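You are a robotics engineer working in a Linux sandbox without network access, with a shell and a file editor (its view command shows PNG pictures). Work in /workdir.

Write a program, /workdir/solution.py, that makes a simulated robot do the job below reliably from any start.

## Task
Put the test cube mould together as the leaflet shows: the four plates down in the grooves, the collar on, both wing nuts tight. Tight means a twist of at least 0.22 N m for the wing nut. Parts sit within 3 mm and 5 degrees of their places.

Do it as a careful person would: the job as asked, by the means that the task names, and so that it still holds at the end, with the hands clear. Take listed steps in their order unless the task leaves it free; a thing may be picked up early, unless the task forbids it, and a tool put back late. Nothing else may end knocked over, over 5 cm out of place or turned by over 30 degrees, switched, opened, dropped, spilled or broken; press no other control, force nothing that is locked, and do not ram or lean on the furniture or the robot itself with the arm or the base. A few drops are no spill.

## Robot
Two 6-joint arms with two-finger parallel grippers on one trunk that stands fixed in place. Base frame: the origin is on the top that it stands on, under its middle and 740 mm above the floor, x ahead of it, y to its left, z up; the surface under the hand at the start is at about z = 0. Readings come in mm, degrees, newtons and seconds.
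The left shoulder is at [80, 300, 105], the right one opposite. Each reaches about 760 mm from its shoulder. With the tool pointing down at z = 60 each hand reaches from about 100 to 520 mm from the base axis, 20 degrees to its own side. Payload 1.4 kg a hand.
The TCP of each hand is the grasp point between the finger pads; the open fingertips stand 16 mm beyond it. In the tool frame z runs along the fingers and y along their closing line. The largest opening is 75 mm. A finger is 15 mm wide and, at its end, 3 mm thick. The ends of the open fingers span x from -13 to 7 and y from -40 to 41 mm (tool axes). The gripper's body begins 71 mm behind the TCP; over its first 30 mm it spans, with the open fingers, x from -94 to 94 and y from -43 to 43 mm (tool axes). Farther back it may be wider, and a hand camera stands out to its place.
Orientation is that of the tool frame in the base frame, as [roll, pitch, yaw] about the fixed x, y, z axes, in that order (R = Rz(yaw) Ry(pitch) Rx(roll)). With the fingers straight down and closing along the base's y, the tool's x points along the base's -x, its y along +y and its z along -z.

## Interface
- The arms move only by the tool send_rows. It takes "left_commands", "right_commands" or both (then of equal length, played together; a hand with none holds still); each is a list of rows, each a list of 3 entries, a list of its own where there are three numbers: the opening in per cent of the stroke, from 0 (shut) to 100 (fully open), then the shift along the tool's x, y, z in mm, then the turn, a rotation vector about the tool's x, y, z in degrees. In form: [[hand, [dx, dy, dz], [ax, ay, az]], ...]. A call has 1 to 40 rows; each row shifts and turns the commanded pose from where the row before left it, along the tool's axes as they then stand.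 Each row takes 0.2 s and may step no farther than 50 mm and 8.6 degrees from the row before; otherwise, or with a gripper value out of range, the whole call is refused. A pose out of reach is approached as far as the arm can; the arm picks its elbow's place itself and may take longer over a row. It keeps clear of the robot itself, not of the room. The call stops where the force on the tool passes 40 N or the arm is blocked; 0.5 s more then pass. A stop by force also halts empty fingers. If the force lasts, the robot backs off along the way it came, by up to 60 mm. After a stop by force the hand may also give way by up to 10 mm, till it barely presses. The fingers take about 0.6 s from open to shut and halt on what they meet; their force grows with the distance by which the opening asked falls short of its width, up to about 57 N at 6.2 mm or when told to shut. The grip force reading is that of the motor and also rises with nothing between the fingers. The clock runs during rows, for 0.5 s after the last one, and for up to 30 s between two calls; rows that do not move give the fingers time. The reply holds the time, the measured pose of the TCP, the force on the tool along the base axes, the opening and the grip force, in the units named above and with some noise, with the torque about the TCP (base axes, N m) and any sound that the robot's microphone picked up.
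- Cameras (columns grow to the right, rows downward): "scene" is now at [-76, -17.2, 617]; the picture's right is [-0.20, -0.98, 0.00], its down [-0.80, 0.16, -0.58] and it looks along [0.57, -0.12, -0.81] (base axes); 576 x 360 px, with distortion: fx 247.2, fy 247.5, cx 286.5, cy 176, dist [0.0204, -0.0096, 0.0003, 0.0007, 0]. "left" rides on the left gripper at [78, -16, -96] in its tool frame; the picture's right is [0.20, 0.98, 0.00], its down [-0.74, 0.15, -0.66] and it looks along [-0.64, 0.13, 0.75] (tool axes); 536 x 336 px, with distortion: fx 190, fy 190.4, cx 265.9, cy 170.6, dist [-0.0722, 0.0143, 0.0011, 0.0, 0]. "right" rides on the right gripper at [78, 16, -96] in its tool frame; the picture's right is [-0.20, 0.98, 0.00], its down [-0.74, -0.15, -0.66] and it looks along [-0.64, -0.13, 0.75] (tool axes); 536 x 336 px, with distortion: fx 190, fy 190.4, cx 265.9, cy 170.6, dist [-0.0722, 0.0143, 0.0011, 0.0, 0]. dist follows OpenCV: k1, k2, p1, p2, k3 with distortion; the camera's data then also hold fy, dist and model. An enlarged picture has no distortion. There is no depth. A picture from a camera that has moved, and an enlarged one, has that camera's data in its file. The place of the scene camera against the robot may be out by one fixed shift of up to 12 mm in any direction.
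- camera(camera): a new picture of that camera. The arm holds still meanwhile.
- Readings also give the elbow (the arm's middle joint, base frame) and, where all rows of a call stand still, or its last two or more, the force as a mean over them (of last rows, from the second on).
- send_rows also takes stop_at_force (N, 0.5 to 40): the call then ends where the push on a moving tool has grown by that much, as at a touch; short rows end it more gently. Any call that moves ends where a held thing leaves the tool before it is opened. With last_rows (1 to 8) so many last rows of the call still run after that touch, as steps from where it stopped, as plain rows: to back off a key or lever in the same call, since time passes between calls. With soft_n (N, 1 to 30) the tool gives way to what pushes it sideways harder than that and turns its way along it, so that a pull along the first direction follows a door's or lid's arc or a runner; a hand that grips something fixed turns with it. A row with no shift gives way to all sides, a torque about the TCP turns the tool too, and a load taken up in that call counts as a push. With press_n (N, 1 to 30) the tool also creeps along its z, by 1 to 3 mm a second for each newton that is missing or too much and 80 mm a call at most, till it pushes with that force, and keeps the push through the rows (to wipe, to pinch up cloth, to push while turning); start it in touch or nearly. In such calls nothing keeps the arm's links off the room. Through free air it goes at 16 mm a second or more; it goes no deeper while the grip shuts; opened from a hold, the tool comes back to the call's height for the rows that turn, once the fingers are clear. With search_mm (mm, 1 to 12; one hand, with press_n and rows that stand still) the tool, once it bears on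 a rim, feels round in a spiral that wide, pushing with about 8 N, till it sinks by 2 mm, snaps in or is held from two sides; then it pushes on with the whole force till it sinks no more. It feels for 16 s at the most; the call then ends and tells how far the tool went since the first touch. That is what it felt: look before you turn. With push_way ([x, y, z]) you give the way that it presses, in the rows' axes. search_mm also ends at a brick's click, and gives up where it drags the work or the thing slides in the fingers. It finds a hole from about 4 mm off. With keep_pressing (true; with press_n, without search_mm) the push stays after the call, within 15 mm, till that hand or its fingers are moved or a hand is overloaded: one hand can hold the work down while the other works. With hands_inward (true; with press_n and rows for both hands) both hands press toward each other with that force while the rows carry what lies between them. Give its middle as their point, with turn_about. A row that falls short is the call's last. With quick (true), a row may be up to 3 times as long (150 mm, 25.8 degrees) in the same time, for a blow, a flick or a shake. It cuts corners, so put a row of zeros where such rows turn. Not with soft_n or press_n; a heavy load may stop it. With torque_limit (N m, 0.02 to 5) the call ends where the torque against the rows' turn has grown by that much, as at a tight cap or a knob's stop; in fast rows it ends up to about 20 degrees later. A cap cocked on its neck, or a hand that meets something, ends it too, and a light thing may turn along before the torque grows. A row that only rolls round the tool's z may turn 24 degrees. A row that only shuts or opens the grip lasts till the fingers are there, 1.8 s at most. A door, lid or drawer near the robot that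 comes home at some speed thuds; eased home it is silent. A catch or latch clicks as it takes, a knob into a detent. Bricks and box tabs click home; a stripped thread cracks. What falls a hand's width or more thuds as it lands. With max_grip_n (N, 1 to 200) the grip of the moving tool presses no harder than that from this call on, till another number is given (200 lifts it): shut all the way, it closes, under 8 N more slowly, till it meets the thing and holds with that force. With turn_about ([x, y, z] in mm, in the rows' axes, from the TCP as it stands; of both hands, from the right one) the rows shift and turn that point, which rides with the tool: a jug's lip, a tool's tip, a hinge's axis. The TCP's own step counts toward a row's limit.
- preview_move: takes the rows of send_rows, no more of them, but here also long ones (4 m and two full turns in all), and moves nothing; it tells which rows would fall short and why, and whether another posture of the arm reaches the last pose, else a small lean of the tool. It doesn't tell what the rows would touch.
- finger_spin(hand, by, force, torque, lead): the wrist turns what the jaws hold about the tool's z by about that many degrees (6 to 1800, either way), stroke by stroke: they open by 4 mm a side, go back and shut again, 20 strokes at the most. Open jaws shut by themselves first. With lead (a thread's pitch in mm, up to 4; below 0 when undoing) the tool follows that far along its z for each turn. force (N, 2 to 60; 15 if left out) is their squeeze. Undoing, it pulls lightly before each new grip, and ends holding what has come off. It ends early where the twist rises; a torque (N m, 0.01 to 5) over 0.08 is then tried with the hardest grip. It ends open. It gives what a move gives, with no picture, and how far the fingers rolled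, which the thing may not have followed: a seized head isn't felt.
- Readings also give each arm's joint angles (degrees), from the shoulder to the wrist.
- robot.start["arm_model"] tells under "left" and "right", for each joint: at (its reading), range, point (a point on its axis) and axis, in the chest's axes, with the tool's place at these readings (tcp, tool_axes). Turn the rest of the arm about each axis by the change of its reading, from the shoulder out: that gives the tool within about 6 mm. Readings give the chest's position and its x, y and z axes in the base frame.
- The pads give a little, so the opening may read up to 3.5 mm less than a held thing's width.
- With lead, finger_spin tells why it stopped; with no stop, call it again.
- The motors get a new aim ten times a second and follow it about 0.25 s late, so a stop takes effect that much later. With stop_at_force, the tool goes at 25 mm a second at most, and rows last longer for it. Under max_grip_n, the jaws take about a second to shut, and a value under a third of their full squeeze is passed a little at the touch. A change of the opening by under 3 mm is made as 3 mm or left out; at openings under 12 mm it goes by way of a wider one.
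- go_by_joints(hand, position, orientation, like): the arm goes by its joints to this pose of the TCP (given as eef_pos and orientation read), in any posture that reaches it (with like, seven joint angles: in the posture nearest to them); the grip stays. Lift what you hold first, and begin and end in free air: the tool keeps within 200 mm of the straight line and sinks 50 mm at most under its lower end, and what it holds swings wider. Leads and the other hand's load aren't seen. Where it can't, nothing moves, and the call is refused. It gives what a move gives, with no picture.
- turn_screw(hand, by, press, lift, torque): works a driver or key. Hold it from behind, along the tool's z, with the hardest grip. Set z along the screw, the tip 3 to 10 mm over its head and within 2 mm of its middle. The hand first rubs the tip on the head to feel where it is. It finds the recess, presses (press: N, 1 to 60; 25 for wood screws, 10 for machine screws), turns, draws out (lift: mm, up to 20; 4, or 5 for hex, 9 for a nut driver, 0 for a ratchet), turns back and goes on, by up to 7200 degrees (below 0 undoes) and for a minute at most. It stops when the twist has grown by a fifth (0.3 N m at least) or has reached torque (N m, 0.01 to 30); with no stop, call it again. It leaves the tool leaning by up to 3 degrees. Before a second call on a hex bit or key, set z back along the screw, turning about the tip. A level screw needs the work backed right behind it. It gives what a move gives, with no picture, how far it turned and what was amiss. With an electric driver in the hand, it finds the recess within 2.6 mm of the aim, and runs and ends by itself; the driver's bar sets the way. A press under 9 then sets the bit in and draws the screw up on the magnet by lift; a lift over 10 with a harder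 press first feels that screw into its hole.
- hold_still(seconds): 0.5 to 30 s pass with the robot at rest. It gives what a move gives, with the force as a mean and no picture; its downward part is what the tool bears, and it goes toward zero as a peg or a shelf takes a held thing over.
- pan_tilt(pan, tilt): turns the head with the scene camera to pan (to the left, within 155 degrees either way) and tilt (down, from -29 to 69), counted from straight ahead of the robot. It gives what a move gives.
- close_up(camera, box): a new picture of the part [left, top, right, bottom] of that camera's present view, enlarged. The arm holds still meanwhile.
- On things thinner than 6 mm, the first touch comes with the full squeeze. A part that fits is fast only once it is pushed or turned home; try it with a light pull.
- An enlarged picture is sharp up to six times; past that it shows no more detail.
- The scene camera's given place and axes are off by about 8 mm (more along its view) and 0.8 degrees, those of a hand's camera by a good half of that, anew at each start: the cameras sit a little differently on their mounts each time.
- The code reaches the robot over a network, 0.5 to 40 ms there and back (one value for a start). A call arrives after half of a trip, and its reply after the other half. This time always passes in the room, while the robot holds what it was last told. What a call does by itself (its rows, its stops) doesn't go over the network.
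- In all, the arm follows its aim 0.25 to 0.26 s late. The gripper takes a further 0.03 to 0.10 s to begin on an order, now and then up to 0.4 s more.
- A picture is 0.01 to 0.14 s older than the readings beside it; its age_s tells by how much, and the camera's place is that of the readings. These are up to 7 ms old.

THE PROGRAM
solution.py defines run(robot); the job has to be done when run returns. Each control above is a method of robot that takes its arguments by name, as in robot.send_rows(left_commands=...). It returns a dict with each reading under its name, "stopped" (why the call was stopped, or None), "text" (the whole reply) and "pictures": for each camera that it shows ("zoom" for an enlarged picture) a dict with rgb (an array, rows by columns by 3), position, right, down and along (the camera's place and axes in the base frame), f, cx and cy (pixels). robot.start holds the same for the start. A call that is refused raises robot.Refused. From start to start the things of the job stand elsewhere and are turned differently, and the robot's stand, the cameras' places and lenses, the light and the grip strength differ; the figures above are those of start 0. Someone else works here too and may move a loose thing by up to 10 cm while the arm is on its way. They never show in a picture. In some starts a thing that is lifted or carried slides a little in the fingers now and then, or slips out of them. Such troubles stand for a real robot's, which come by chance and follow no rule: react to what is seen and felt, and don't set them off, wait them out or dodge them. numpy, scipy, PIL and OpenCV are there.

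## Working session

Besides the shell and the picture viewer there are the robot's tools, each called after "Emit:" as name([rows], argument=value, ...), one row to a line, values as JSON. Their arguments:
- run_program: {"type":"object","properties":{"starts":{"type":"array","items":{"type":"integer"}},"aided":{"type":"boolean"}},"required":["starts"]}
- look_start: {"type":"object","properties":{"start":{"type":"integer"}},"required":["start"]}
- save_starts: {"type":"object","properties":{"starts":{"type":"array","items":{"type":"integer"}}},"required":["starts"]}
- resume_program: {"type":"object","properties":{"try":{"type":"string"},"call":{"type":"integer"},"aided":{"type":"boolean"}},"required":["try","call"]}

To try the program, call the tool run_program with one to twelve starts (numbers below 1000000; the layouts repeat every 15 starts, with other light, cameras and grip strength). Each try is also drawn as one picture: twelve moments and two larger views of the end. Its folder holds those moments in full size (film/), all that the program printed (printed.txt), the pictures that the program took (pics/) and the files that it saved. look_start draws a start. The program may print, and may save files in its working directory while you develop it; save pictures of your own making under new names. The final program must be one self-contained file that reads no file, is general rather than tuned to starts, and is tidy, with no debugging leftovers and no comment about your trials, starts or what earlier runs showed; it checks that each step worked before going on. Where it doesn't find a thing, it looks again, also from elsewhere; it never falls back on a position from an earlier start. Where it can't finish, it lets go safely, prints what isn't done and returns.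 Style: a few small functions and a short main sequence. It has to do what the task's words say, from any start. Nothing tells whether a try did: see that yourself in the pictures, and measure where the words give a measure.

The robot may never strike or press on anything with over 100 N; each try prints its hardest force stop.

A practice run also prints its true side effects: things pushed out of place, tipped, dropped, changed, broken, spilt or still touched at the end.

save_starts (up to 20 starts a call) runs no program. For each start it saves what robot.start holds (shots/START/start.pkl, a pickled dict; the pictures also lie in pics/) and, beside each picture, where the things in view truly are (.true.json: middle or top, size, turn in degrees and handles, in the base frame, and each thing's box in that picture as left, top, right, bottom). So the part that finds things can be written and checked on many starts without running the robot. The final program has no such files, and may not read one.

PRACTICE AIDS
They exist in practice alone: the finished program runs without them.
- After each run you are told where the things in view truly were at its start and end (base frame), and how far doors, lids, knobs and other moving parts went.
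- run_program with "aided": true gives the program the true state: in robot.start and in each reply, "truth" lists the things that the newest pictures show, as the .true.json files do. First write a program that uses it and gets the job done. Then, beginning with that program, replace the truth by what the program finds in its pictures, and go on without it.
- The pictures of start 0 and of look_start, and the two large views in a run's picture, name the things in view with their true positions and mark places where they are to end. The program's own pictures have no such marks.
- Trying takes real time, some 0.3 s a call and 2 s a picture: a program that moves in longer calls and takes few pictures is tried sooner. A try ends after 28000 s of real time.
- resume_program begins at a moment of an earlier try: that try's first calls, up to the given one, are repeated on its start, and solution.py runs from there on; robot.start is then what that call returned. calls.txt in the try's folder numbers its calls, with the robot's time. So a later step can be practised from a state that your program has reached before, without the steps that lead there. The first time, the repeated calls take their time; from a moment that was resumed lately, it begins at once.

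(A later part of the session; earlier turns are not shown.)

```bash
cd /workdir && ls && cat build.sh && wc -l p*.py src/*.py 2>/dev/null
```

```text
build.sh
dev.py
exp
fits.sh
mont.py
pics
runs
shots
show.sh
solution.py
src
start0
tmp
#!/bin/bash
# build.sh            -> final solution; build.sh dbg [extra files appended after the debug layer]
cd /workdir
if [ "$1" = dbg ]; then shift; cat src/p[1-9]_*.py exp/debug.py "$@" > solution.py; else cat src/p[1-9]_*.py > solution.py; fi
python3 -c "import ast;ast.parse(open('/workdir/solution.py').read())" && wc -l solution.py
   45 src/kin0.py
  119 src/p1_geometry.py
  142 src/p2_shapes.py
  249 src/p3_vision.py
  118 src/p4_things.py
  180 src/p5_arm.py
  133 src/p6_space.py
  202 src/p7_bench.py
  276 src/p8_handling.py
   93 src/p9_task.py
  155 src/shape0.py
 1712 total
```

```bash
cd /workdir && cat src/p1_geometry.py src/p2_shapes.py
```

```text
"""Puts the test cube mould together: sides, cross plates, collar, wing nuts.

The hand cameras find every part by fitting its known shape to the edges in close-ups. Each
sighting also refines the arms' calibration. Lengths are in mm, angles in degrees, and poses
are 4 x 4 matrices in the base frame unless their name says otherwise.
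"""
from functools import cached_property, lru_cache

import cv2
import numpy as np
from scipy.sparse.csgraph import dijkstra
from scipy.spatial import Delaunay
from scipy.spatial.transform import Rotation


class Trouble(Exception):
    """A step did not work out."""


# ---------------------------------------------------------------- geometry

def pose(position=(0, 0, 0), rotation=np.eye(3)):
    T = np.eye(4)
    T[:3, :3], T[:3, 3] = rotation, position
    return T


def shift(x=0, y=0, z=0):
    return pose((x, y, z))


def turn(x=0, y=0, z=0):
    """The pose turned by a rotation vector."""
    return pose(rotation=cv2.Rodrigues(np.radians([x, y, z], dtype=float))[0])


def rotvec(T):
    return np.degrees(Rotation.from_matrix(T[:3, :3]).as_rotvec())


def apply(T, points):
    return np.asarray(points, float) @ np.swapaxes(T[..., :3, :3], -1, -2) + (T[..., None, :3, 3] if T.ndim > 2 else T[:3, 3])


def nudge(T, step, about):
    """T shifted by step[:3] and turned by step[3:] about a point."""
    return pose(about + step[:3]) @ turn(*step[3:]) @ pose(-about) @ T


def difference(A, B, about):
    """The step with which nudge takes B to A."""
    D = A @ inv(B)
    return np.r_[apply(D, about) - about, rotvec(D)]


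def levelled(T, about):
    """T turned about a point so that its steepest axis stands exactly upright."""
    axis = T[:3, np.abs(T[2, :3]).argmax()]
    return nudge(T, np.r_[0, 0, 0, np.degrees(np.cross(axis * np.sign(axis[2]), (0, 0, 1)))], about)


def unit(v):
    return v / (norm(v, axis=-1, keepdims=True) + 1e-12)


inv, norm = np.linalg.inv, np.linalg.norm


# ---------------------------------------------------------------- kinematics

MIRROR = {'left': 1, 'right': -1}
LOW = np.array([-148., -88, 2, -88, 2, -118])
HIGH = np.array([173., 118, 175, 88, 178, 118])
JOINT_AXIS = (2, 1, 1, 1, 0, 2)
JOINT_ZERO = np.array([0, 0, 90, 90, 90, 0])
JOINT_PLACE = ((0, 0, 0), (20, 0, 0), (0, 0, 264), (245, 0, 60), (0, 0, -73.9), (0, 0, 0))
TOOL = shift(-44, 0, -166.35) @ turn(y=180)


def joint_signs(hand):
    s = MIRROR[hand]
    return np.array([-s, 1, 1, 1, s, s])


def links(hand, q):
    """The frames of the six links and of the tool, for one posture or many."""
    angles = np.radians((q - JOINT_ZERO) * joint_signs(hand))
    frames = [shift(60, 300 * MIRROR[hand], 105)]
    for j, axis in enumerate(JOINT_AXIS):
        T = np.tile(pose(JOINT_PLACE[j]), q.shape[:-1] + (1, 1))
        a, b = (axis + 1) % 3, (axis + 2) % 3
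        T[..., a, a] = T[..., b, b] = np.cos(angles[..., j])
        T[..., b, a], T[..., a, b] = np.sin(angles[..., j]), -np.sin(angles[..., j])
        frames.append(frames[-1] @ T)
    return frames[1:] + [frames[-1] @ TOOL]


def forward(hand, q):
    return links(hand, q)[-1]


def inverse(hand, T):
    """The posture for one tool pose or many; NaN where it is too far off."""
    W = shift(-60, -300 * MIRROR[hand], -105) @ T @ inv(TOOL)
    swing = np.arctan2(W[..., 1, 3], W[..., 0, 3])
    c, s = np.cos(swing)[..., None], np.sin(swing)[..., None]
    ahead, across = c * W[..., 0, :] + s * W[..., 1, :], c * W[..., 1, :] - s * W[..., 0, :]
    pitch = np.arctan2(ahead[..., 2], W[..., 2, 2])
    r, z = ahead[..., 3] - 20 + 73.9 * np.sin(pitch), W[..., 2, 3] + 73.9 * np.cos(pitch)
    upper, fore = 264, np.hypot(245, 60)
    with np.errstate(invalid='ignore'):
        bend = np.arccos((r**2 + z**2 - upper**2 - fore**2) / (2 * upper * fore))
    shoulder = np.arctan2(r, z) - np.arctan2(fore * np.sin(bend), upper + fore * np.cos(bend))
    elbow = bend - np.arctan2(245, 60)
    roll, spin = -np.arcsin(np.clip(across[..., 2], -1, 1)), np.arctan2(across[..., 0], across[..., 1])
    angles = np.stack([swing, shoulder, elbow, pitch - shoulder - elbow, roll, spin], -1)
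    return np.degrees(angles) * joint_signs(hand) + JOINT_ZERO


# ---------------------------------------------------------------- shapes

def arc(x, y, r, start=0, end=345, count=24):
    a = np.radians(np.linspace(start, end, count))
    return np.c_[x + r * np.cos(a), y + r * np.sin(a)]


def level(outline, z):
    return np.c_[outline, np.full(len(outline), float(z))]


def prism(outline, bottom, top, top_outline=None):
    return np.array([level(outline, bottom), level(outline if top_outline is None else top_outline, top)])


def rectangle(x0, x1, y0, y1):
    return np.array([(x0, y0), (x1, y0), (x1, y1), (x0, y1)], float)


def block(x0, x1, y0, y1, z0, z1):
    return prism(rectangle(x0, x1, y0, y1), z0, z1)


def both(solids, axis=0):
    """The solids and their mirror images."""
    return solids + [s * np.where(np.arange(3) == axis, -1, 1) for s in solids]


class Shape:
    """A union of convex prisms, with points spread along its edges and along the rims of its holes."""

    def __init__(self, solids, rims=(), spacing=2.):
        self.solids, self.rims = list(solids), list(rims)
        planes, edges = [], []
        for lo, hi in solids:
            lo2, hi2, middle = np.roll(lo, -1, 0), np.roll(hi, -1, 0), (lo + hi).mean(0) / 2
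            at = np.r_[(lo + lo2 + hi + hi2) / 4, [lo.mean(0), hi.mean(0)]]
            n = unit(np.r_[np.cross(hi2 - lo, hi - lo2), [np.cross(lo, lo2).sum(0), np.cross(hi, hi2).sum(0)]])
            n *= np.sign(((at - middle) * n).sum(1))[:, None]
            planes.append(np.c_[n, -(n * at).sum(1)])
            walls = n[:-2]
            edges += [(lo, lo2, walls, n[-2]), (hi, hi2, walls, n[-1]), (lo, hi, walls, np.roll(walls, 1, 0))]
        for rim in rims:
            up = unit(np.cross(rim, np.roll(rim, -1, 0)).sum(0))
            edges.append((rim, np.roll(rim, -1, 0), up, up))
        self.first = np.cumsum([0] + [len(p) for p in planes[:-1]])
        self.planes = np.concatenate(planes).astype(np.float32)
        a, b, n1, n2 = np.concatenate([np.broadcast_arrays(*e) for e in edges], 1)
        counts = np.ceil(norm(b - a, axis=1) / spacing).astype(int)
        a, b, n1, n2 = (np.repeat(v, counts, 0) for v in (a, b, n1, n2))
        P = a + (b - a) * np.concatenate([(np.arange(c) + .5) / c for c in counts])[:, None]
        sharp = ((n1 * n2).sum(1) < .75) | (n1 == n2).all(1)
        flush = self.contains(P + .2 * (n1 - n2)) != self.contains(P + .2 * (n2 - n1))
        real = ~(sharp & flush) & ~self.contains(P + .2 * (n1 + n2))
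        self.points, self.tangents = P[real], ((b - a) / np.repeat(counts, counts)[:, None])[real]
        self.normals, self.sharp = np.array([n1[real], n2[real]]), sharp[real]
        self.edge = np.repeat(np.arange(len(counts)), counts)[real]
        self.corners = np.concatenate([s.reshape(-1, 3) for s in solids])
        self.middle = (self.corners.min(0) + self.corners.max(0)) / 2

    def heights(self, points):
        return np.float32(points) @ self.planes[:, :3].T + self.planes[:, 3]

    def contains(self, points):
        return (np.maximum.reduceat(self.heights(points), self.first, 1) < 0).any(1)

    def hides(self, points, eye, margin=-.05):
        """Which of the points the shape, grown by margin, hides from the eye (all in its own frame)."""
        near, far = self.heights(points) - margin, self.heights(eye) - margin
        cross = near / (near - far + 1e-9)
        enter, leave = np.where(near > 0, np.where(far > 0, 2, cross), 0), np.where(far > 0, cross, 1)
        return (np.maximum.reduceat(enter, self.first, 1) < np.minimum.reduceat(leave, self.first, 1)).any(1)

    def visible(self, eye):
        """The indices of the edge points that show from the eye."""
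        a, b = ((eye - self.points) * self.normals).sum(2) > 0
        k = np.flatnonzero((self.sharp & (a | b)) | (a != b))
        return k[~self.hides(self.points[k], eye)]


def joined(placed):
    """One shape out of (shape, pose) pairs."""
    return Shape([apply(T, s) for shape, T in placed for s in shape.solids],
                 [apply(T, r) for shape, T in placed for r in shape.rims])


FLOOR, WALL_TOP, COLLAR_TOP, STUD_TOP, PIN_TOP = 8, 58, 78, 87, 25
STUD_X, PIN_X, PIN_Y, GROOVES = 120, 103, 29.5, (-84, -28, 28, 84)


def base_shape():
    corners = ((1, 1), (-1, 1), (-1, -1), (1, -1))
    outline = np.concatenate([arc(129 * a, 47.2 * b, 8.6, 90 * k, 90 * k + 90, 5) for k, (a, b) in enumerate(corners)])
    pins = both([prism(arc(PIN_X, PIN_Y, 2.9), FLOOR, PIN_TOP - .4, arc(PIN_X, PIN_Y, 1.8))], 1)
    return Shape([prism(outline, 1.8, FLOOR)] + both(pins + [prism(arc(STUD_X, 0, 3.8), FLOOR, STUD_TOP)]))


def side_shape():
    """Stands along x with its grooves toward +y."""
    ends = [-94] + [x + d for x in GROOVES for d in (-3.3, 3.3)] + [94]
    lands = [block(a, b, 1.5, 4.5, .4, 49.8) for a, b in zip(ends[::2], ends[1::2])]
    eye = prism(np.r_[[(93.7, -9.5)], arc(PIN_X, 0, 9.5, -90, 90, 9), [(93.7, 9.5)]], .4, 8)
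    return Shape([block(-94, 94, -4.5, 1.5, .4, 49.8)] + lands + both([eye]),
                 [level(arc(x, 0, 3.55), 8) for x in (-PIN_X, PIN_X)], 1.5)


def collar_shape():
    ear = prism(np.r_[[(94, -20.3)], arc(STUD_X, 0, 12.9, -68, 68, 9), [(94, 20.3)]], 12.8, 19.7)
    return Shape(both([block(-94, 94, 25, 33.8, .8, 19.7)], 1) + both([block(81.3, 94, -25, 25, .8, 19.7), ear]),
                 [level(arc(x, 0, 4.35), 19.7) for x in (-STUD_X, STUD_X)])


def nut_shape():
    """Stands on its hub with the wings along x."""
    wing = [(6.7, 1.7), (14.1, 4.7), (19.5, 13.5), (19.5, 20.6), (16, 23.7), (10.9, 22.6), (6.7, 11.5)]
    return Shape([prism(arc(0, 0, 8), 0, 10.7, arc(0, 0, 7.5))] + both([prism(wing, -1.3, 1.3)[..., [0, 2, 1]]]),
                 [level(arc(0, 0, 5.2), 10.7), level(arc(0, 0, 5.2), 0)[::-1]], .8)


def finger_solids(opening):
    """Both fingers in the tool frame, in three sections from the tips back."""
    cuts = [level(rectangle(back, 7.1, opening / 2 + gap, opening / 2 + gap + thick), z) for z, back, gap, thick in
            ((16, -4.5, -.1, 3), (-10.9, -28.8, .75, 6.9), (-35, -50, 2.3, 15.2), (-66, -94, 3, 33))]
    return both([np.array(pair) for pair in zip(cuts, cuts[1:])], 1)


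@lru_cache(None)
def hand_shape(opening):
    return Shape(finger_solids(opening) + [block(-94, 6, -50, 50, -100, -62)], spacing=99)


PLATE_SHAPE = Shape([block(-27.4, 27.4, -2.9, 2.9, 5, 49.9),
                     prism(rectangle(-26.8, 26.8, -2.3, 2.3), .1, 5, rectangle(-27.4, 27.4, -2.9, 2.9))], spacing=1)
RACK_SLOTS = [shift(x, 0, 4) @ turn(z=90) for x in (-66, -22, 22, 66)]
RACK_BODY = Shape([block(-82, 82, -30, 30, 0, 15)], spacing=99)
LEAFLET_SHAPE = Shape([prism([(-96, 0), (-95, 0), (55, 264), (54, 265)], -210, 210)[..., [2, 0, 1]]], spacing=8)
UPPER_ARM = Shape([block(-40, 40, -45, 45, -60, 290)], spacing=99)
FOREARM = Shape([block(-30, 290, -45, 45, -30, 100)], spacing=99)
TRUNK = Shape([prism(arc(0, 0, 55), 0, 70), prism(arc(0, 0, 28), 60, 640, arc(-130, 0, 28))]
              + both([block(20, 100, 195, 405, 0, 5), prism(arc(60, 300, 48), 0, 140)], 1), spacing=99)
```

```bash
cd /workdir && cat src/p3_vision.py src/p4_things.py
```

```text
# ---------------------------------------------------------------- vision

TRUST = 2.  # how much an edge point of unit weight tells, per square pixel


def doubt(surprise):
    """What a fit's score loses for lying off the guess by so many squared standard deviations."""
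    return .03 * np.log1p(surprise / 10)


class View:
    """An undistorted picture, its camera's pose, and the robot's (shape, pose) pairs, the camera's own hand first."""

    def __init__(self, picture, T, own=()):
        self.rgb, self.T, self.own = picture['rgb'], T, list(own)
        self.f, self.centre = picture['f'], np.array([picture['cx'], picture['cy']])
        self.size = np.array(self.rgb.shape[1::-1])
        log = np.log(cv2.GaussianBlur(np.float32(self.rgb), (0, 0), .7) + 15)
        self.tone = log @ np.float32([[.3, 1.2, -.9], [.4, 0, 1.8], [.3, -1.2, -.9]])  # light, warm, green

    def project(self, points):
        X = (points - self.T[:3, 3]) @ self.T[:3, :3]
        return X[..., :2] / np.maximum(X[..., 2:], 1) * self.f + self.centre

    def frames(self, pixels):
        return ((pixels > 3) & (pixels < self.size - 4)).all(-1)

    def sample(self, image, pixels, border=cv2.BORDER_REPLICATE):
        return cv2.remap(image, np.float32(pixels), None, cv2.INTER_LINEAR, borderMode=border)

    @cached_property
    def edges(self):
        """How clearly each pixel lies on an edge, for eight directions."""
        gx, gy = (cv2.Sobel(self.tone, cv2.CV_32F, *d, scale=.25) for d in ((1, 0), (0, 1)))
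        xx, yy, xy = (cv2.GaussianBlur((a * b).sum(2), (0, 0), .7) for a, b in ((gx, gx), (gy, gy), (gx, gy)))
        power, angle = np.hypot(xx - yy, 2 * xy), np.arctan2(2 * xy, xx - yy)
        maps = []
        for way in np.arange(8) * np.pi / 8:
            sides = [cv2.warpAffine(power, np.array([(1, 0, s * np.cos(way)), (0, 1, s * np.sin(way))]), power.shape[::-1]) for s in (-1, 1)]
            maps.append((power >= np.maximum(*sides)) * power / (power + .01) * np.maximum(np.cos(angle - 2 * way), 0)**2)
        return np.float32(maps)

    def edge_maps(self, blur):
        """How near each pixel is to an edge, for eight directions; the border stands for what is out of sight."""
        maps = self.edges.copy()
        for step in range(2 * blur):
            around = cv2.getStructuringElement((cv2.MORPH_CROSS, cv2.MORPH_RECT)[step % 2], (3, 3))
            maps = np.maximum(maps, np.array([cv2.dilate(m, around) for m in maps]) * (1 - .6 / (blur + 1)))
        maps[:, [0, -1]] = maps[:, :, [0, -1]] = .25
        return maps

    @cached_property
    def blind(self):
        return self.cover(self.own[:1], 14) | self.cover(self.own[1:], 3)

    def cover(self, placed, grow=0):
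        """The mask of the pixels that (shape, pose) pairs cover."""
        mask = np.zeros(self.rgb.shape[:2], np.uint8)
        for solid in (apply(T, s.reshape(-1, 3)) for shape, T in placed for s in shape.solids):
            ahead = solid[(solid - self.T[:3, 3]) @ self.T[:3, 2] > 5]
            if len(ahead) > 2:
                cv2.fillConvexPoly(mask, cv2.convexHull(np.int32(self.project(ahead).clip(-9e3, 9e3))), 1)
        return cv2.dilate(mask, np.ones((2 * grow + 1,) * 2, np.uint8)) > 0


def unhidden(points, eye, placed):
    shows = np.ones(len(points), bool)
    for shape, T in placed:
        shows[shows] = ~shape.hides(apply(inv(T), points[shows]), apply(inv(T), eye), .8)
    return shows


def seen_edges(view, shape, T, others):
    """The indices of the shape's edge points that show in the view."""
    k = shape.visible(apply(inv(T), view.T[:3, 3]))
    k = k[view.frames(view.project(apply(T, shape.points[k])))]
    return k[unhidden(apply(T, shape.points[k]), view.T[:3, 3], view.own + others)]


def edge_pixels(view, shape, T, k):
    """Edge points in space and in the picture, the edges' normals in the picture, and the points' weights.

    The weights keep the long edges of a part from drowning out the short ones.
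    """
    points = apply(T, shape.points[k])
    pixels = view.project(points)
    along = view.project(points + shape.tangents[k] @ T[:3, :3].T) - pixels
    lengths = np.minimum(norm(along, axis=1), 6)
    return points, pixels, unit(along)[:, ::-1] * (1, -1), lengths / np.sqrt(np.bincount(shape.edge[k], lengths)[shape.edge[k]] + 8)


def edge_offsets(view, pixels, normals, reach):
    """How far along each normal the likeliest edge of the picture lies, and how clear it is (0 to 1)."""
    steps = np.arange(-int(2 * reach) - 4, int(2 * reach) + 5)
    lines = pixels[:, None] + steps[:, None] * normals[:, None]
    along = normals[:, None, ::-1] * (1, -1)
    profile = np.mean([view.sample(view.tone, lines + a * along) for a in (-3, -1.5, 0, 1.5, 3)], 0)
    slope = norm(profile[:, 2:] - profile[:, :-2], axis=2)
    before, peak, after = slope[:, :-2], slope[:, 1:-1], slope[:, 2:]
    at = steps[2:-2] + np.clip((before - after) / (2 * (before - 2 * peak + after) - 1e-9), -.5, .5)
    clear = peak**2 / (peak**2 + .12**2) * ((peak >= before) & (peak > after))
    best = np.arange(len(pixels)), (clear * np.sqrt(peak) * np.exp(-.5 * (at / reach)**2)).argmax(1)
    return at[best], clear[best]


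class Fit:
    """A shape's pose, moved from a start till its edges lie on those of the view.

    The pose is drawn toward guess, whose covariance is spread (a step as in nudge, about the
    shape's middle). score is the share of the edges that were found, extent how much edge shows.
    """

    def __init__(self, view, shape, others, start, guess, spread, reaches=(3, 2, 1.5, 1.5)):
        self.T, self.guess, self.score, self.extent, self.surprise = start, guess, 0., 0., 0.
        prior, about = inv(spread), apply(guess, shape.middle)
        for i, reach in enumerate(reaches):
            if i % 2 == 0:
                k = seen_edges(view, shape, self.T, others)
            if len(k) < 6:
                return
            drift = difference(self.T, guess, about)
            J, shares, offsets, clear = self.measure(view, shape, k, about + drift[:3], reach)
            step = np.zeros(6)
            for scale in (reach, .6 * reach, .5 * reach):
                weights = TRUST * shares * clear / (1 + ((offsets - J @ step) / scale)**2)**2
                self.information = J.T @ (J * weights[:, None])
                step = np.linalg.solve(self.information + prior, J.T @ (weights * offsets) - prior @ drift)
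            self.T = nudge(self.T, step, about + drift[:3])
        self.drift = drift + step
        self.surprise = self.drift @ prior @ self.drift
        self.score = np.average(clear * np.exp(-.5 * ((offsets - J @ step) / 1.3)**2), weights=shares)
        self.extent = shares.sum()

    def measure(self, view, shape, k, about, reach):
        points, pixels, normals, shares = edge_pixels(view, shape, self.T, k)
        X = (points - view.T[:3, 3]) @ view.T[:3, :3]
        gain = np.c_[normals, -(normals * X[:, :2]).sum(1) / X[:, 2]] * (view.f / X[:, 2:]) @ view.T[:3, :3].T
        return (np.c_[gain, np.radians(np.cross(points - about, gain))], shares, *edge_offsets(view, pixels, normals, reach))


def search(view, shape, others, start, guess, spread):
    """Poses around the start in which the shape lies well on the picture's edges, by differential evolution."""
    chance, about = np.random.default_rng(0), apply(start, shape.middle)
    drift, prior = difference(start, guess, apply(guess, shape.middle)), inv(spread)
    steps = chance.multivariate_normal(np.zeros(6), spread, 3000) * chance.uniform(.1, 2.8, (3000, 1))
    T = start
    for blur, count in ((6, 300), (3, 200), (1, 100)):
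        k = seen_edges(view, shape, T, others)
        if len(k) < 10:
            return []
        _, _, normals, shares = edge_pixels(view, shape, T, k)
        picks = np.searchsorted(np.cumsum(shares), (np.arange(200) + .5) / 200 * shares.sum())
        ways = np.round(np.arctan2(normals[picks, 1], normals[picks, 0]) * 8 / np.pi).astype(int) % 8
        points, maps = apply(start, shape.points[k[picks]]) - about, view.edge_maps(blur)

        def merits(steps):
            turned = points @ Rotation.from_rotvec(-steps[:, 3:], degrees=True).as_matrix()
            pixels = view.project(turned + (about + steps[:, None, :3]))
            u, v = np.clip(pixels + .5, 0, view.size - 1).astype(int).transpose(2, 0, 1)
            return maps[ways, v, u].mean(1) - doubt((((steps + drift) @ prior) * (steps + drift)).sum(1))

        steps = steps[np.argsort(-merits(steps))[:count]]
        scores = merits(steps)
        for _ in range(20):
            a, b = steps[chance.integers(count, size=(2, count))]
            trials = steps + (a - b) * chance.uniform(.3, 1, (count, 1))**2
            trial_scores = merits(trials)
            steps, scores = np.where((trial_scores > scores)[:, None], trials, steps), np.maximum(scores, trial_scores)
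        T = nudge(start, steps[scores.argmax()], about)
    found = []
    for step in steps[np.argsort(-scores)]:
        T = nudge(start, step, about)
        pixels = view.project(apply(T, shape.points[k[picks]]))
        if all(np.abs(pixels - other).max() > 4 for _, other in found):
            found.append((T, pixels))
    return [T for T, _ in found[:5]]


def best_fit(view, shape, others, guesses, spread, hints=()):
    """The best fit of a shape near any of the guesses, or near the hints where there are any."""
    fits = [Fit(view, shape, others, T, guess, spread) for guess in guesses for start in hints or [guess]
            for T in [start] + search(view, shape, others, start, guess, spread)]
    most = max(fit.extent for fit in fits) + 1
    return max(fits, key=lambda fit: (fit.score - .15) * fit.extent / most - doubt(fit.surprise))


def colours(view, wood):
    """How much each pixel looks like each material (0 to 1), judged against the tone of the wood."""
    light, warm, green = np.moveaxis(view.tone - np.float32(wood), 2, 0)

    def ramp(value, zero, one):
        return np.clip((value - zero) / (one - zero), 0, 1)

    grey = ramp(warm, -.15, -.4) * ramp(green, .4, .25)
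    paper = ramp(np.abs(light - .4), .3, .15) * ramp(np.abs(warm + .37), .22, .12) * ramp(np.abs(green), .22, .14)
    painted, brass = ramp(green, .25, .5), ramp(warm, .2, .45) * ramp(light, -.9, -.3)
    return {'metal': grey * ramp(light, -.8, -.4), 'green': painted, 'brass': brass, 'any': np.max([grey, painted, brass], 0),
            'paper': cv2.morphologyEx(paper, cv2.MORPH_CLOSE, np.ones((15, 15)))}


def wood_tone(view):
    """The tone of the bench top, or None where too little of it shows."""
    light, warm, green = np.moveaxis(view.tone, 2, 0)
    woody = (warm > .33) & (warm < .9) & (np.abs(green - .1) < .15) & (light > 4.4)
    return np.median(view.tone[woody], 0) if woody.mean() > .05 else None


def grid(xs, ys, zs):
    return np.stack(np.meshgrid(xs, ys, zs), -1).reshape(-1, 3).astype(float)


class Pattern:
    """How a part in one resting pose shows: points that have its colour, and points around that have not."""

    def __init__(self, colour, inside, outside, cell, rest=np.eye(4)):
        self.colour, self.cell, self.rest = colour, cell, rest
        self.marks = ((inside, 1 / len(inside)), (outside, -1.6 / len(outside)))
        self.pad = int(norm(outside[:, :2], axis=1).max() / cell) + 2
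        span = 180 if np.allclose(inside[:, :2].mean(0), 0, atol=.5) else 360
        self.yaws = np.arange(0, span, np.clip(np.degrees(1.2 / self.pad), 3, 15))

    @classmethod
    def of(cls, colour, shape, z, cell, gap, rest=np.eye(4)):
        """The pattern of the shape's outline from above, taken to lie at height z."""
        half = np.abs(apply(rest, shape.points)[:, :2]).max(0)
        points = grid(*(np.arange(-n, n + 1) * cell for n in (half + gap) // cell + 2), [z])
        below, eye = apply(inv(rest), points - (0, 0, 99)), apply(inv(rest), (0, 0, 1e5))
        solid, near, far = (shape.hides(below, eye, margin) for margin in (0, gap, gap + cell))
        inside, outside = points[solid], points[far & ~near]
        return cls(colour, inside[::len(inside) // 100 + 1], outside[::len(outside) // 100 + 1], cell, rest)

    def spot(self, view, image, centre, reach, least=.3):
        """Where on the bench, within reach of centre, the pattern shows: (score, pose) pairs."""
        count = int(reach / self.cell) + self.pad
        ticks = np.arange(-count, count + 1) * self.cell
        ground = np.stack(np.meshgrid(ticks + centre[0], ticks + centre[1], [0]), -1)[:, :, 0]
        image = np.float32(np.where(view.blind, 0, image - .15))
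        layers = [(points[points[:, 2] == z], view.sample(image * weight, view.project(ground + (0, 0, z)), cv2.BORDER_CONSTANT))
                  for points, weight in self.marks for z in np.unique(points[:, 2])]
        size = len(ticks) - 2 * self.pad
        best, best_yaw = np.full((size, size), -1, np.float32), np.zeros((size, size))
        for yaw in self.yaws:
            score = np.full((size, size), -.1, np.float32)
            for points, layer in layers:
                for u, v in np.round(apply(turn(z=yaw), points)[:, :2] / self.cell).astype(int) + self.pad:
                    score += layer[v:v + size, u:u + size]
            best_yaw[score > best], best = yaw, np.maximum(score, best)
        peaks = np.argwhere((best > least) & (best == cv2.dilate(best, np.ones((13, 13)))))
        return [(best[v, u], pose(ground[v + self.pad, u + self.pad]) @ turn(z=best_yaw[v, u]) @ self.rest) for v, u in peaks]
# ---------------------------------------------------------------- the things on the bench

TOUCH = np.array([1.5, 0, 12])  # the point between the pads that takes hold
HALF_TURN = turn(z=180)


class Grasp:
    """A hold at a point of a part, with the tool leaning about its closing line; T is the tool in the part's frame."""

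    def __init__(self, point, yaw, lean, width, room, cost=0., seats=True):
        self.T = pose(point) @ turn(z=yaw) @ turn(y=180 + lean) @ pose(-TOUCH)
        self.width, self.opening, self.cost, self.seats = width, min(width + room, 75), cost, seats


def grasps(point, yaw, leans, width, room, cost=0., seats=True):
    return [Grasp(point, yaw + flip, lean, width, room, cost + abs(lean) / 30, seats) for flip in (0, 180) for lean in leans]


class Kind:
    """What the parts of one sort have in common.

    count is how many have to be found, depth how far the fingers reach down them, wobble how far from level they may rest.
    """

    def __init__(self, name, count, shape, patterns, holds=(), depth=0, wobble=.2):
        self.name, self.count, self.shape, self.patterns = name, count, shape, patterns
        self.grasps, self.depth, self.wobble = holds, depth, wobble


def slope(xs, zs):
    return grid(xs, [0], zs) @ np.array([(1, 0, 0), (0, 1, 0), (0, 150 / 265, 1)]) - (0, 96, 0)


def make_kinds():
    leans, lying = (0, -13, 13, -26, 26, -39), shift(0, 12, 8) @ turn(x=90)
    base, side, collar, nut = base_shape(), side_shape(), collar_shape(), nut_shape()
    rack = joined([(PLATE_SHAPE, T) for T in RACK_SLOTS])
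    along, across = np.linspace(-90, 90, 25), np.linspace(-24, 24, 7)
    page = (15, 90, 170, 250)
    return (
        Kind('base', 1, base, [Pattern.of('any', base, FLOOR, 6, 8)]),
        Kind('side', 2, side, [Pattern('metal', grid(along, [-1.5, 1.5], [50]), grid(along, [-12, 12], [50]), 3)],
             grasps((0, 0, 30), 0, leans, 9, 22), 25),
        Kind('rack', 1, rack, [Pattern('brass', grid([-66, -22, 22, 66], across, [36, 52]),
                                       np.r_[grid(along, [-50, 50], [44]), grid([-100, 100], across, [44])], 3)]),
        Kind('plate', 0, PLATE_SHAPE, [Pattern('brass', grid(across, [0], [10, 30, 48]), grid([-38, 38], [0], [10, 30, 48]), 3)],
             grasps((0, 0, 38), 0, leans, 6, 18), 17, .6),
        Kind('collar', 1, collar, [Pattern.of('green', collar, 18, 4, 8)],
             grasps((0, 0, 8), 0, leans, 68, 7)
             + [g for y in (-29.5, 29.5) for g in grasps((0, y, 8), 0, leans, 9, 22, 2, False)], 17),
        Kind('nut', 2, nut, [Pattern.of('metal', nut, 8, 2.5, 5, lying), Pattern.of('metal', nut, 12, 2.5, 5)],
             grasps((0, 0, 17), 90, (0, 25, -25, 50, -64, 70, -77, 90, -90), 39, 18), 14, 3),
        Kind('leaflet', 1, LEAFLET_SHAPE, [Pattern('paper', slope(np.linspace(-195, 195, 14), page),
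             np.r_[slope(np.linspace(-195, 195, 10), (-30, 290)), slope((-235, 235), page)], 10)]))


BASE, SIDE, RACK, PLATE, COLLAR, NUT, LEAFLET = KINDS = make_kinds()


class Thing:
    def __init__(self, kind, T=np.eye(4)):
        self.kind, self.shape, self.T = kind, kind.shape, T
        self.sure, self.evidence = True, 0  # whether it is known which way round it stands, and how surely

    @property
    def middle(self):
        return apply(self.T, self.shape.middle)

    def adjust(self, step):
        self.T = nudge(self.T, step, self.middle)


def resting(kind, across, yaw):
    """The uncertainties of the pose of a thing that rests on something."""
    return across, across, .3 + kind.wobble / 4, kind.wobble, kind.wobble, yaw


class Estimate:
    """A Kalman filter over the calibrations of the arms and the poses of the things."""
    UNMODELLED = np.diag(np.square([.25, .25, .4, .12, .12, .06]))

    def __init__(self):
        self.spread, self.slots, self.postures = np.zeros((0, 0)), {}, {}

    def reset(self, member, sigmas):
        if member not in self.slots:
            self.slots[member] = len(self.spread) + np.arange(len(sigmas))
            self.spread = np.pad(self.spread, (0, len(sigmas)))
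        k = self.slots[member]
        self.spread[k] = self.spread[:, k] = 0
        self.spread[k, k] = np.square(sigmas)

    def fade(self, arm):
        """Forgets the arm's local offsets as far as it has moved since it last looked."""
        q, k = arm.posture(), self.slots[arm][12:]
        kept = np.exp(-np.square((q - self.postures.get(arm, q)) / 45).sum())
        self.postures[arm] = q
        arm.calibration[12:] *= kept
        self.spread[k] *= kept
        self.spread[:, k] *= kept
        self.spread[k, k] += (1 - kept**2) * arm.LOCAL**2

    def expect(self, arm, thing):
        """How the pose in which the arm's camera sees the thing depends on the state, and its covariance."""
        H, eye = np.zeros((6, len(self.spread))), arm.eye()
        H[:, self.slots[thing]] = np.eye(6)
        for k, change in zip(self.slots[arm], .01 * np.eye(len(arm.calibration))):
            H[:, k] = difference(eye, arm.eye(change), thing.middle) / .01
        return H, H @ self.spread @ H.T + self.UNMODELLED

    def absorb(self, arm, thing, fit):
        H, S = self.expect(arm, thing)
        gain = self.spread @ H.T @ inv(S)
        self.spread -= gain @ (S - inv(inv(S) + fit.information)) @ gain.T
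        for member, k in self.slots.items():
            member.adjust(gain[k] @ fit.drift)
```

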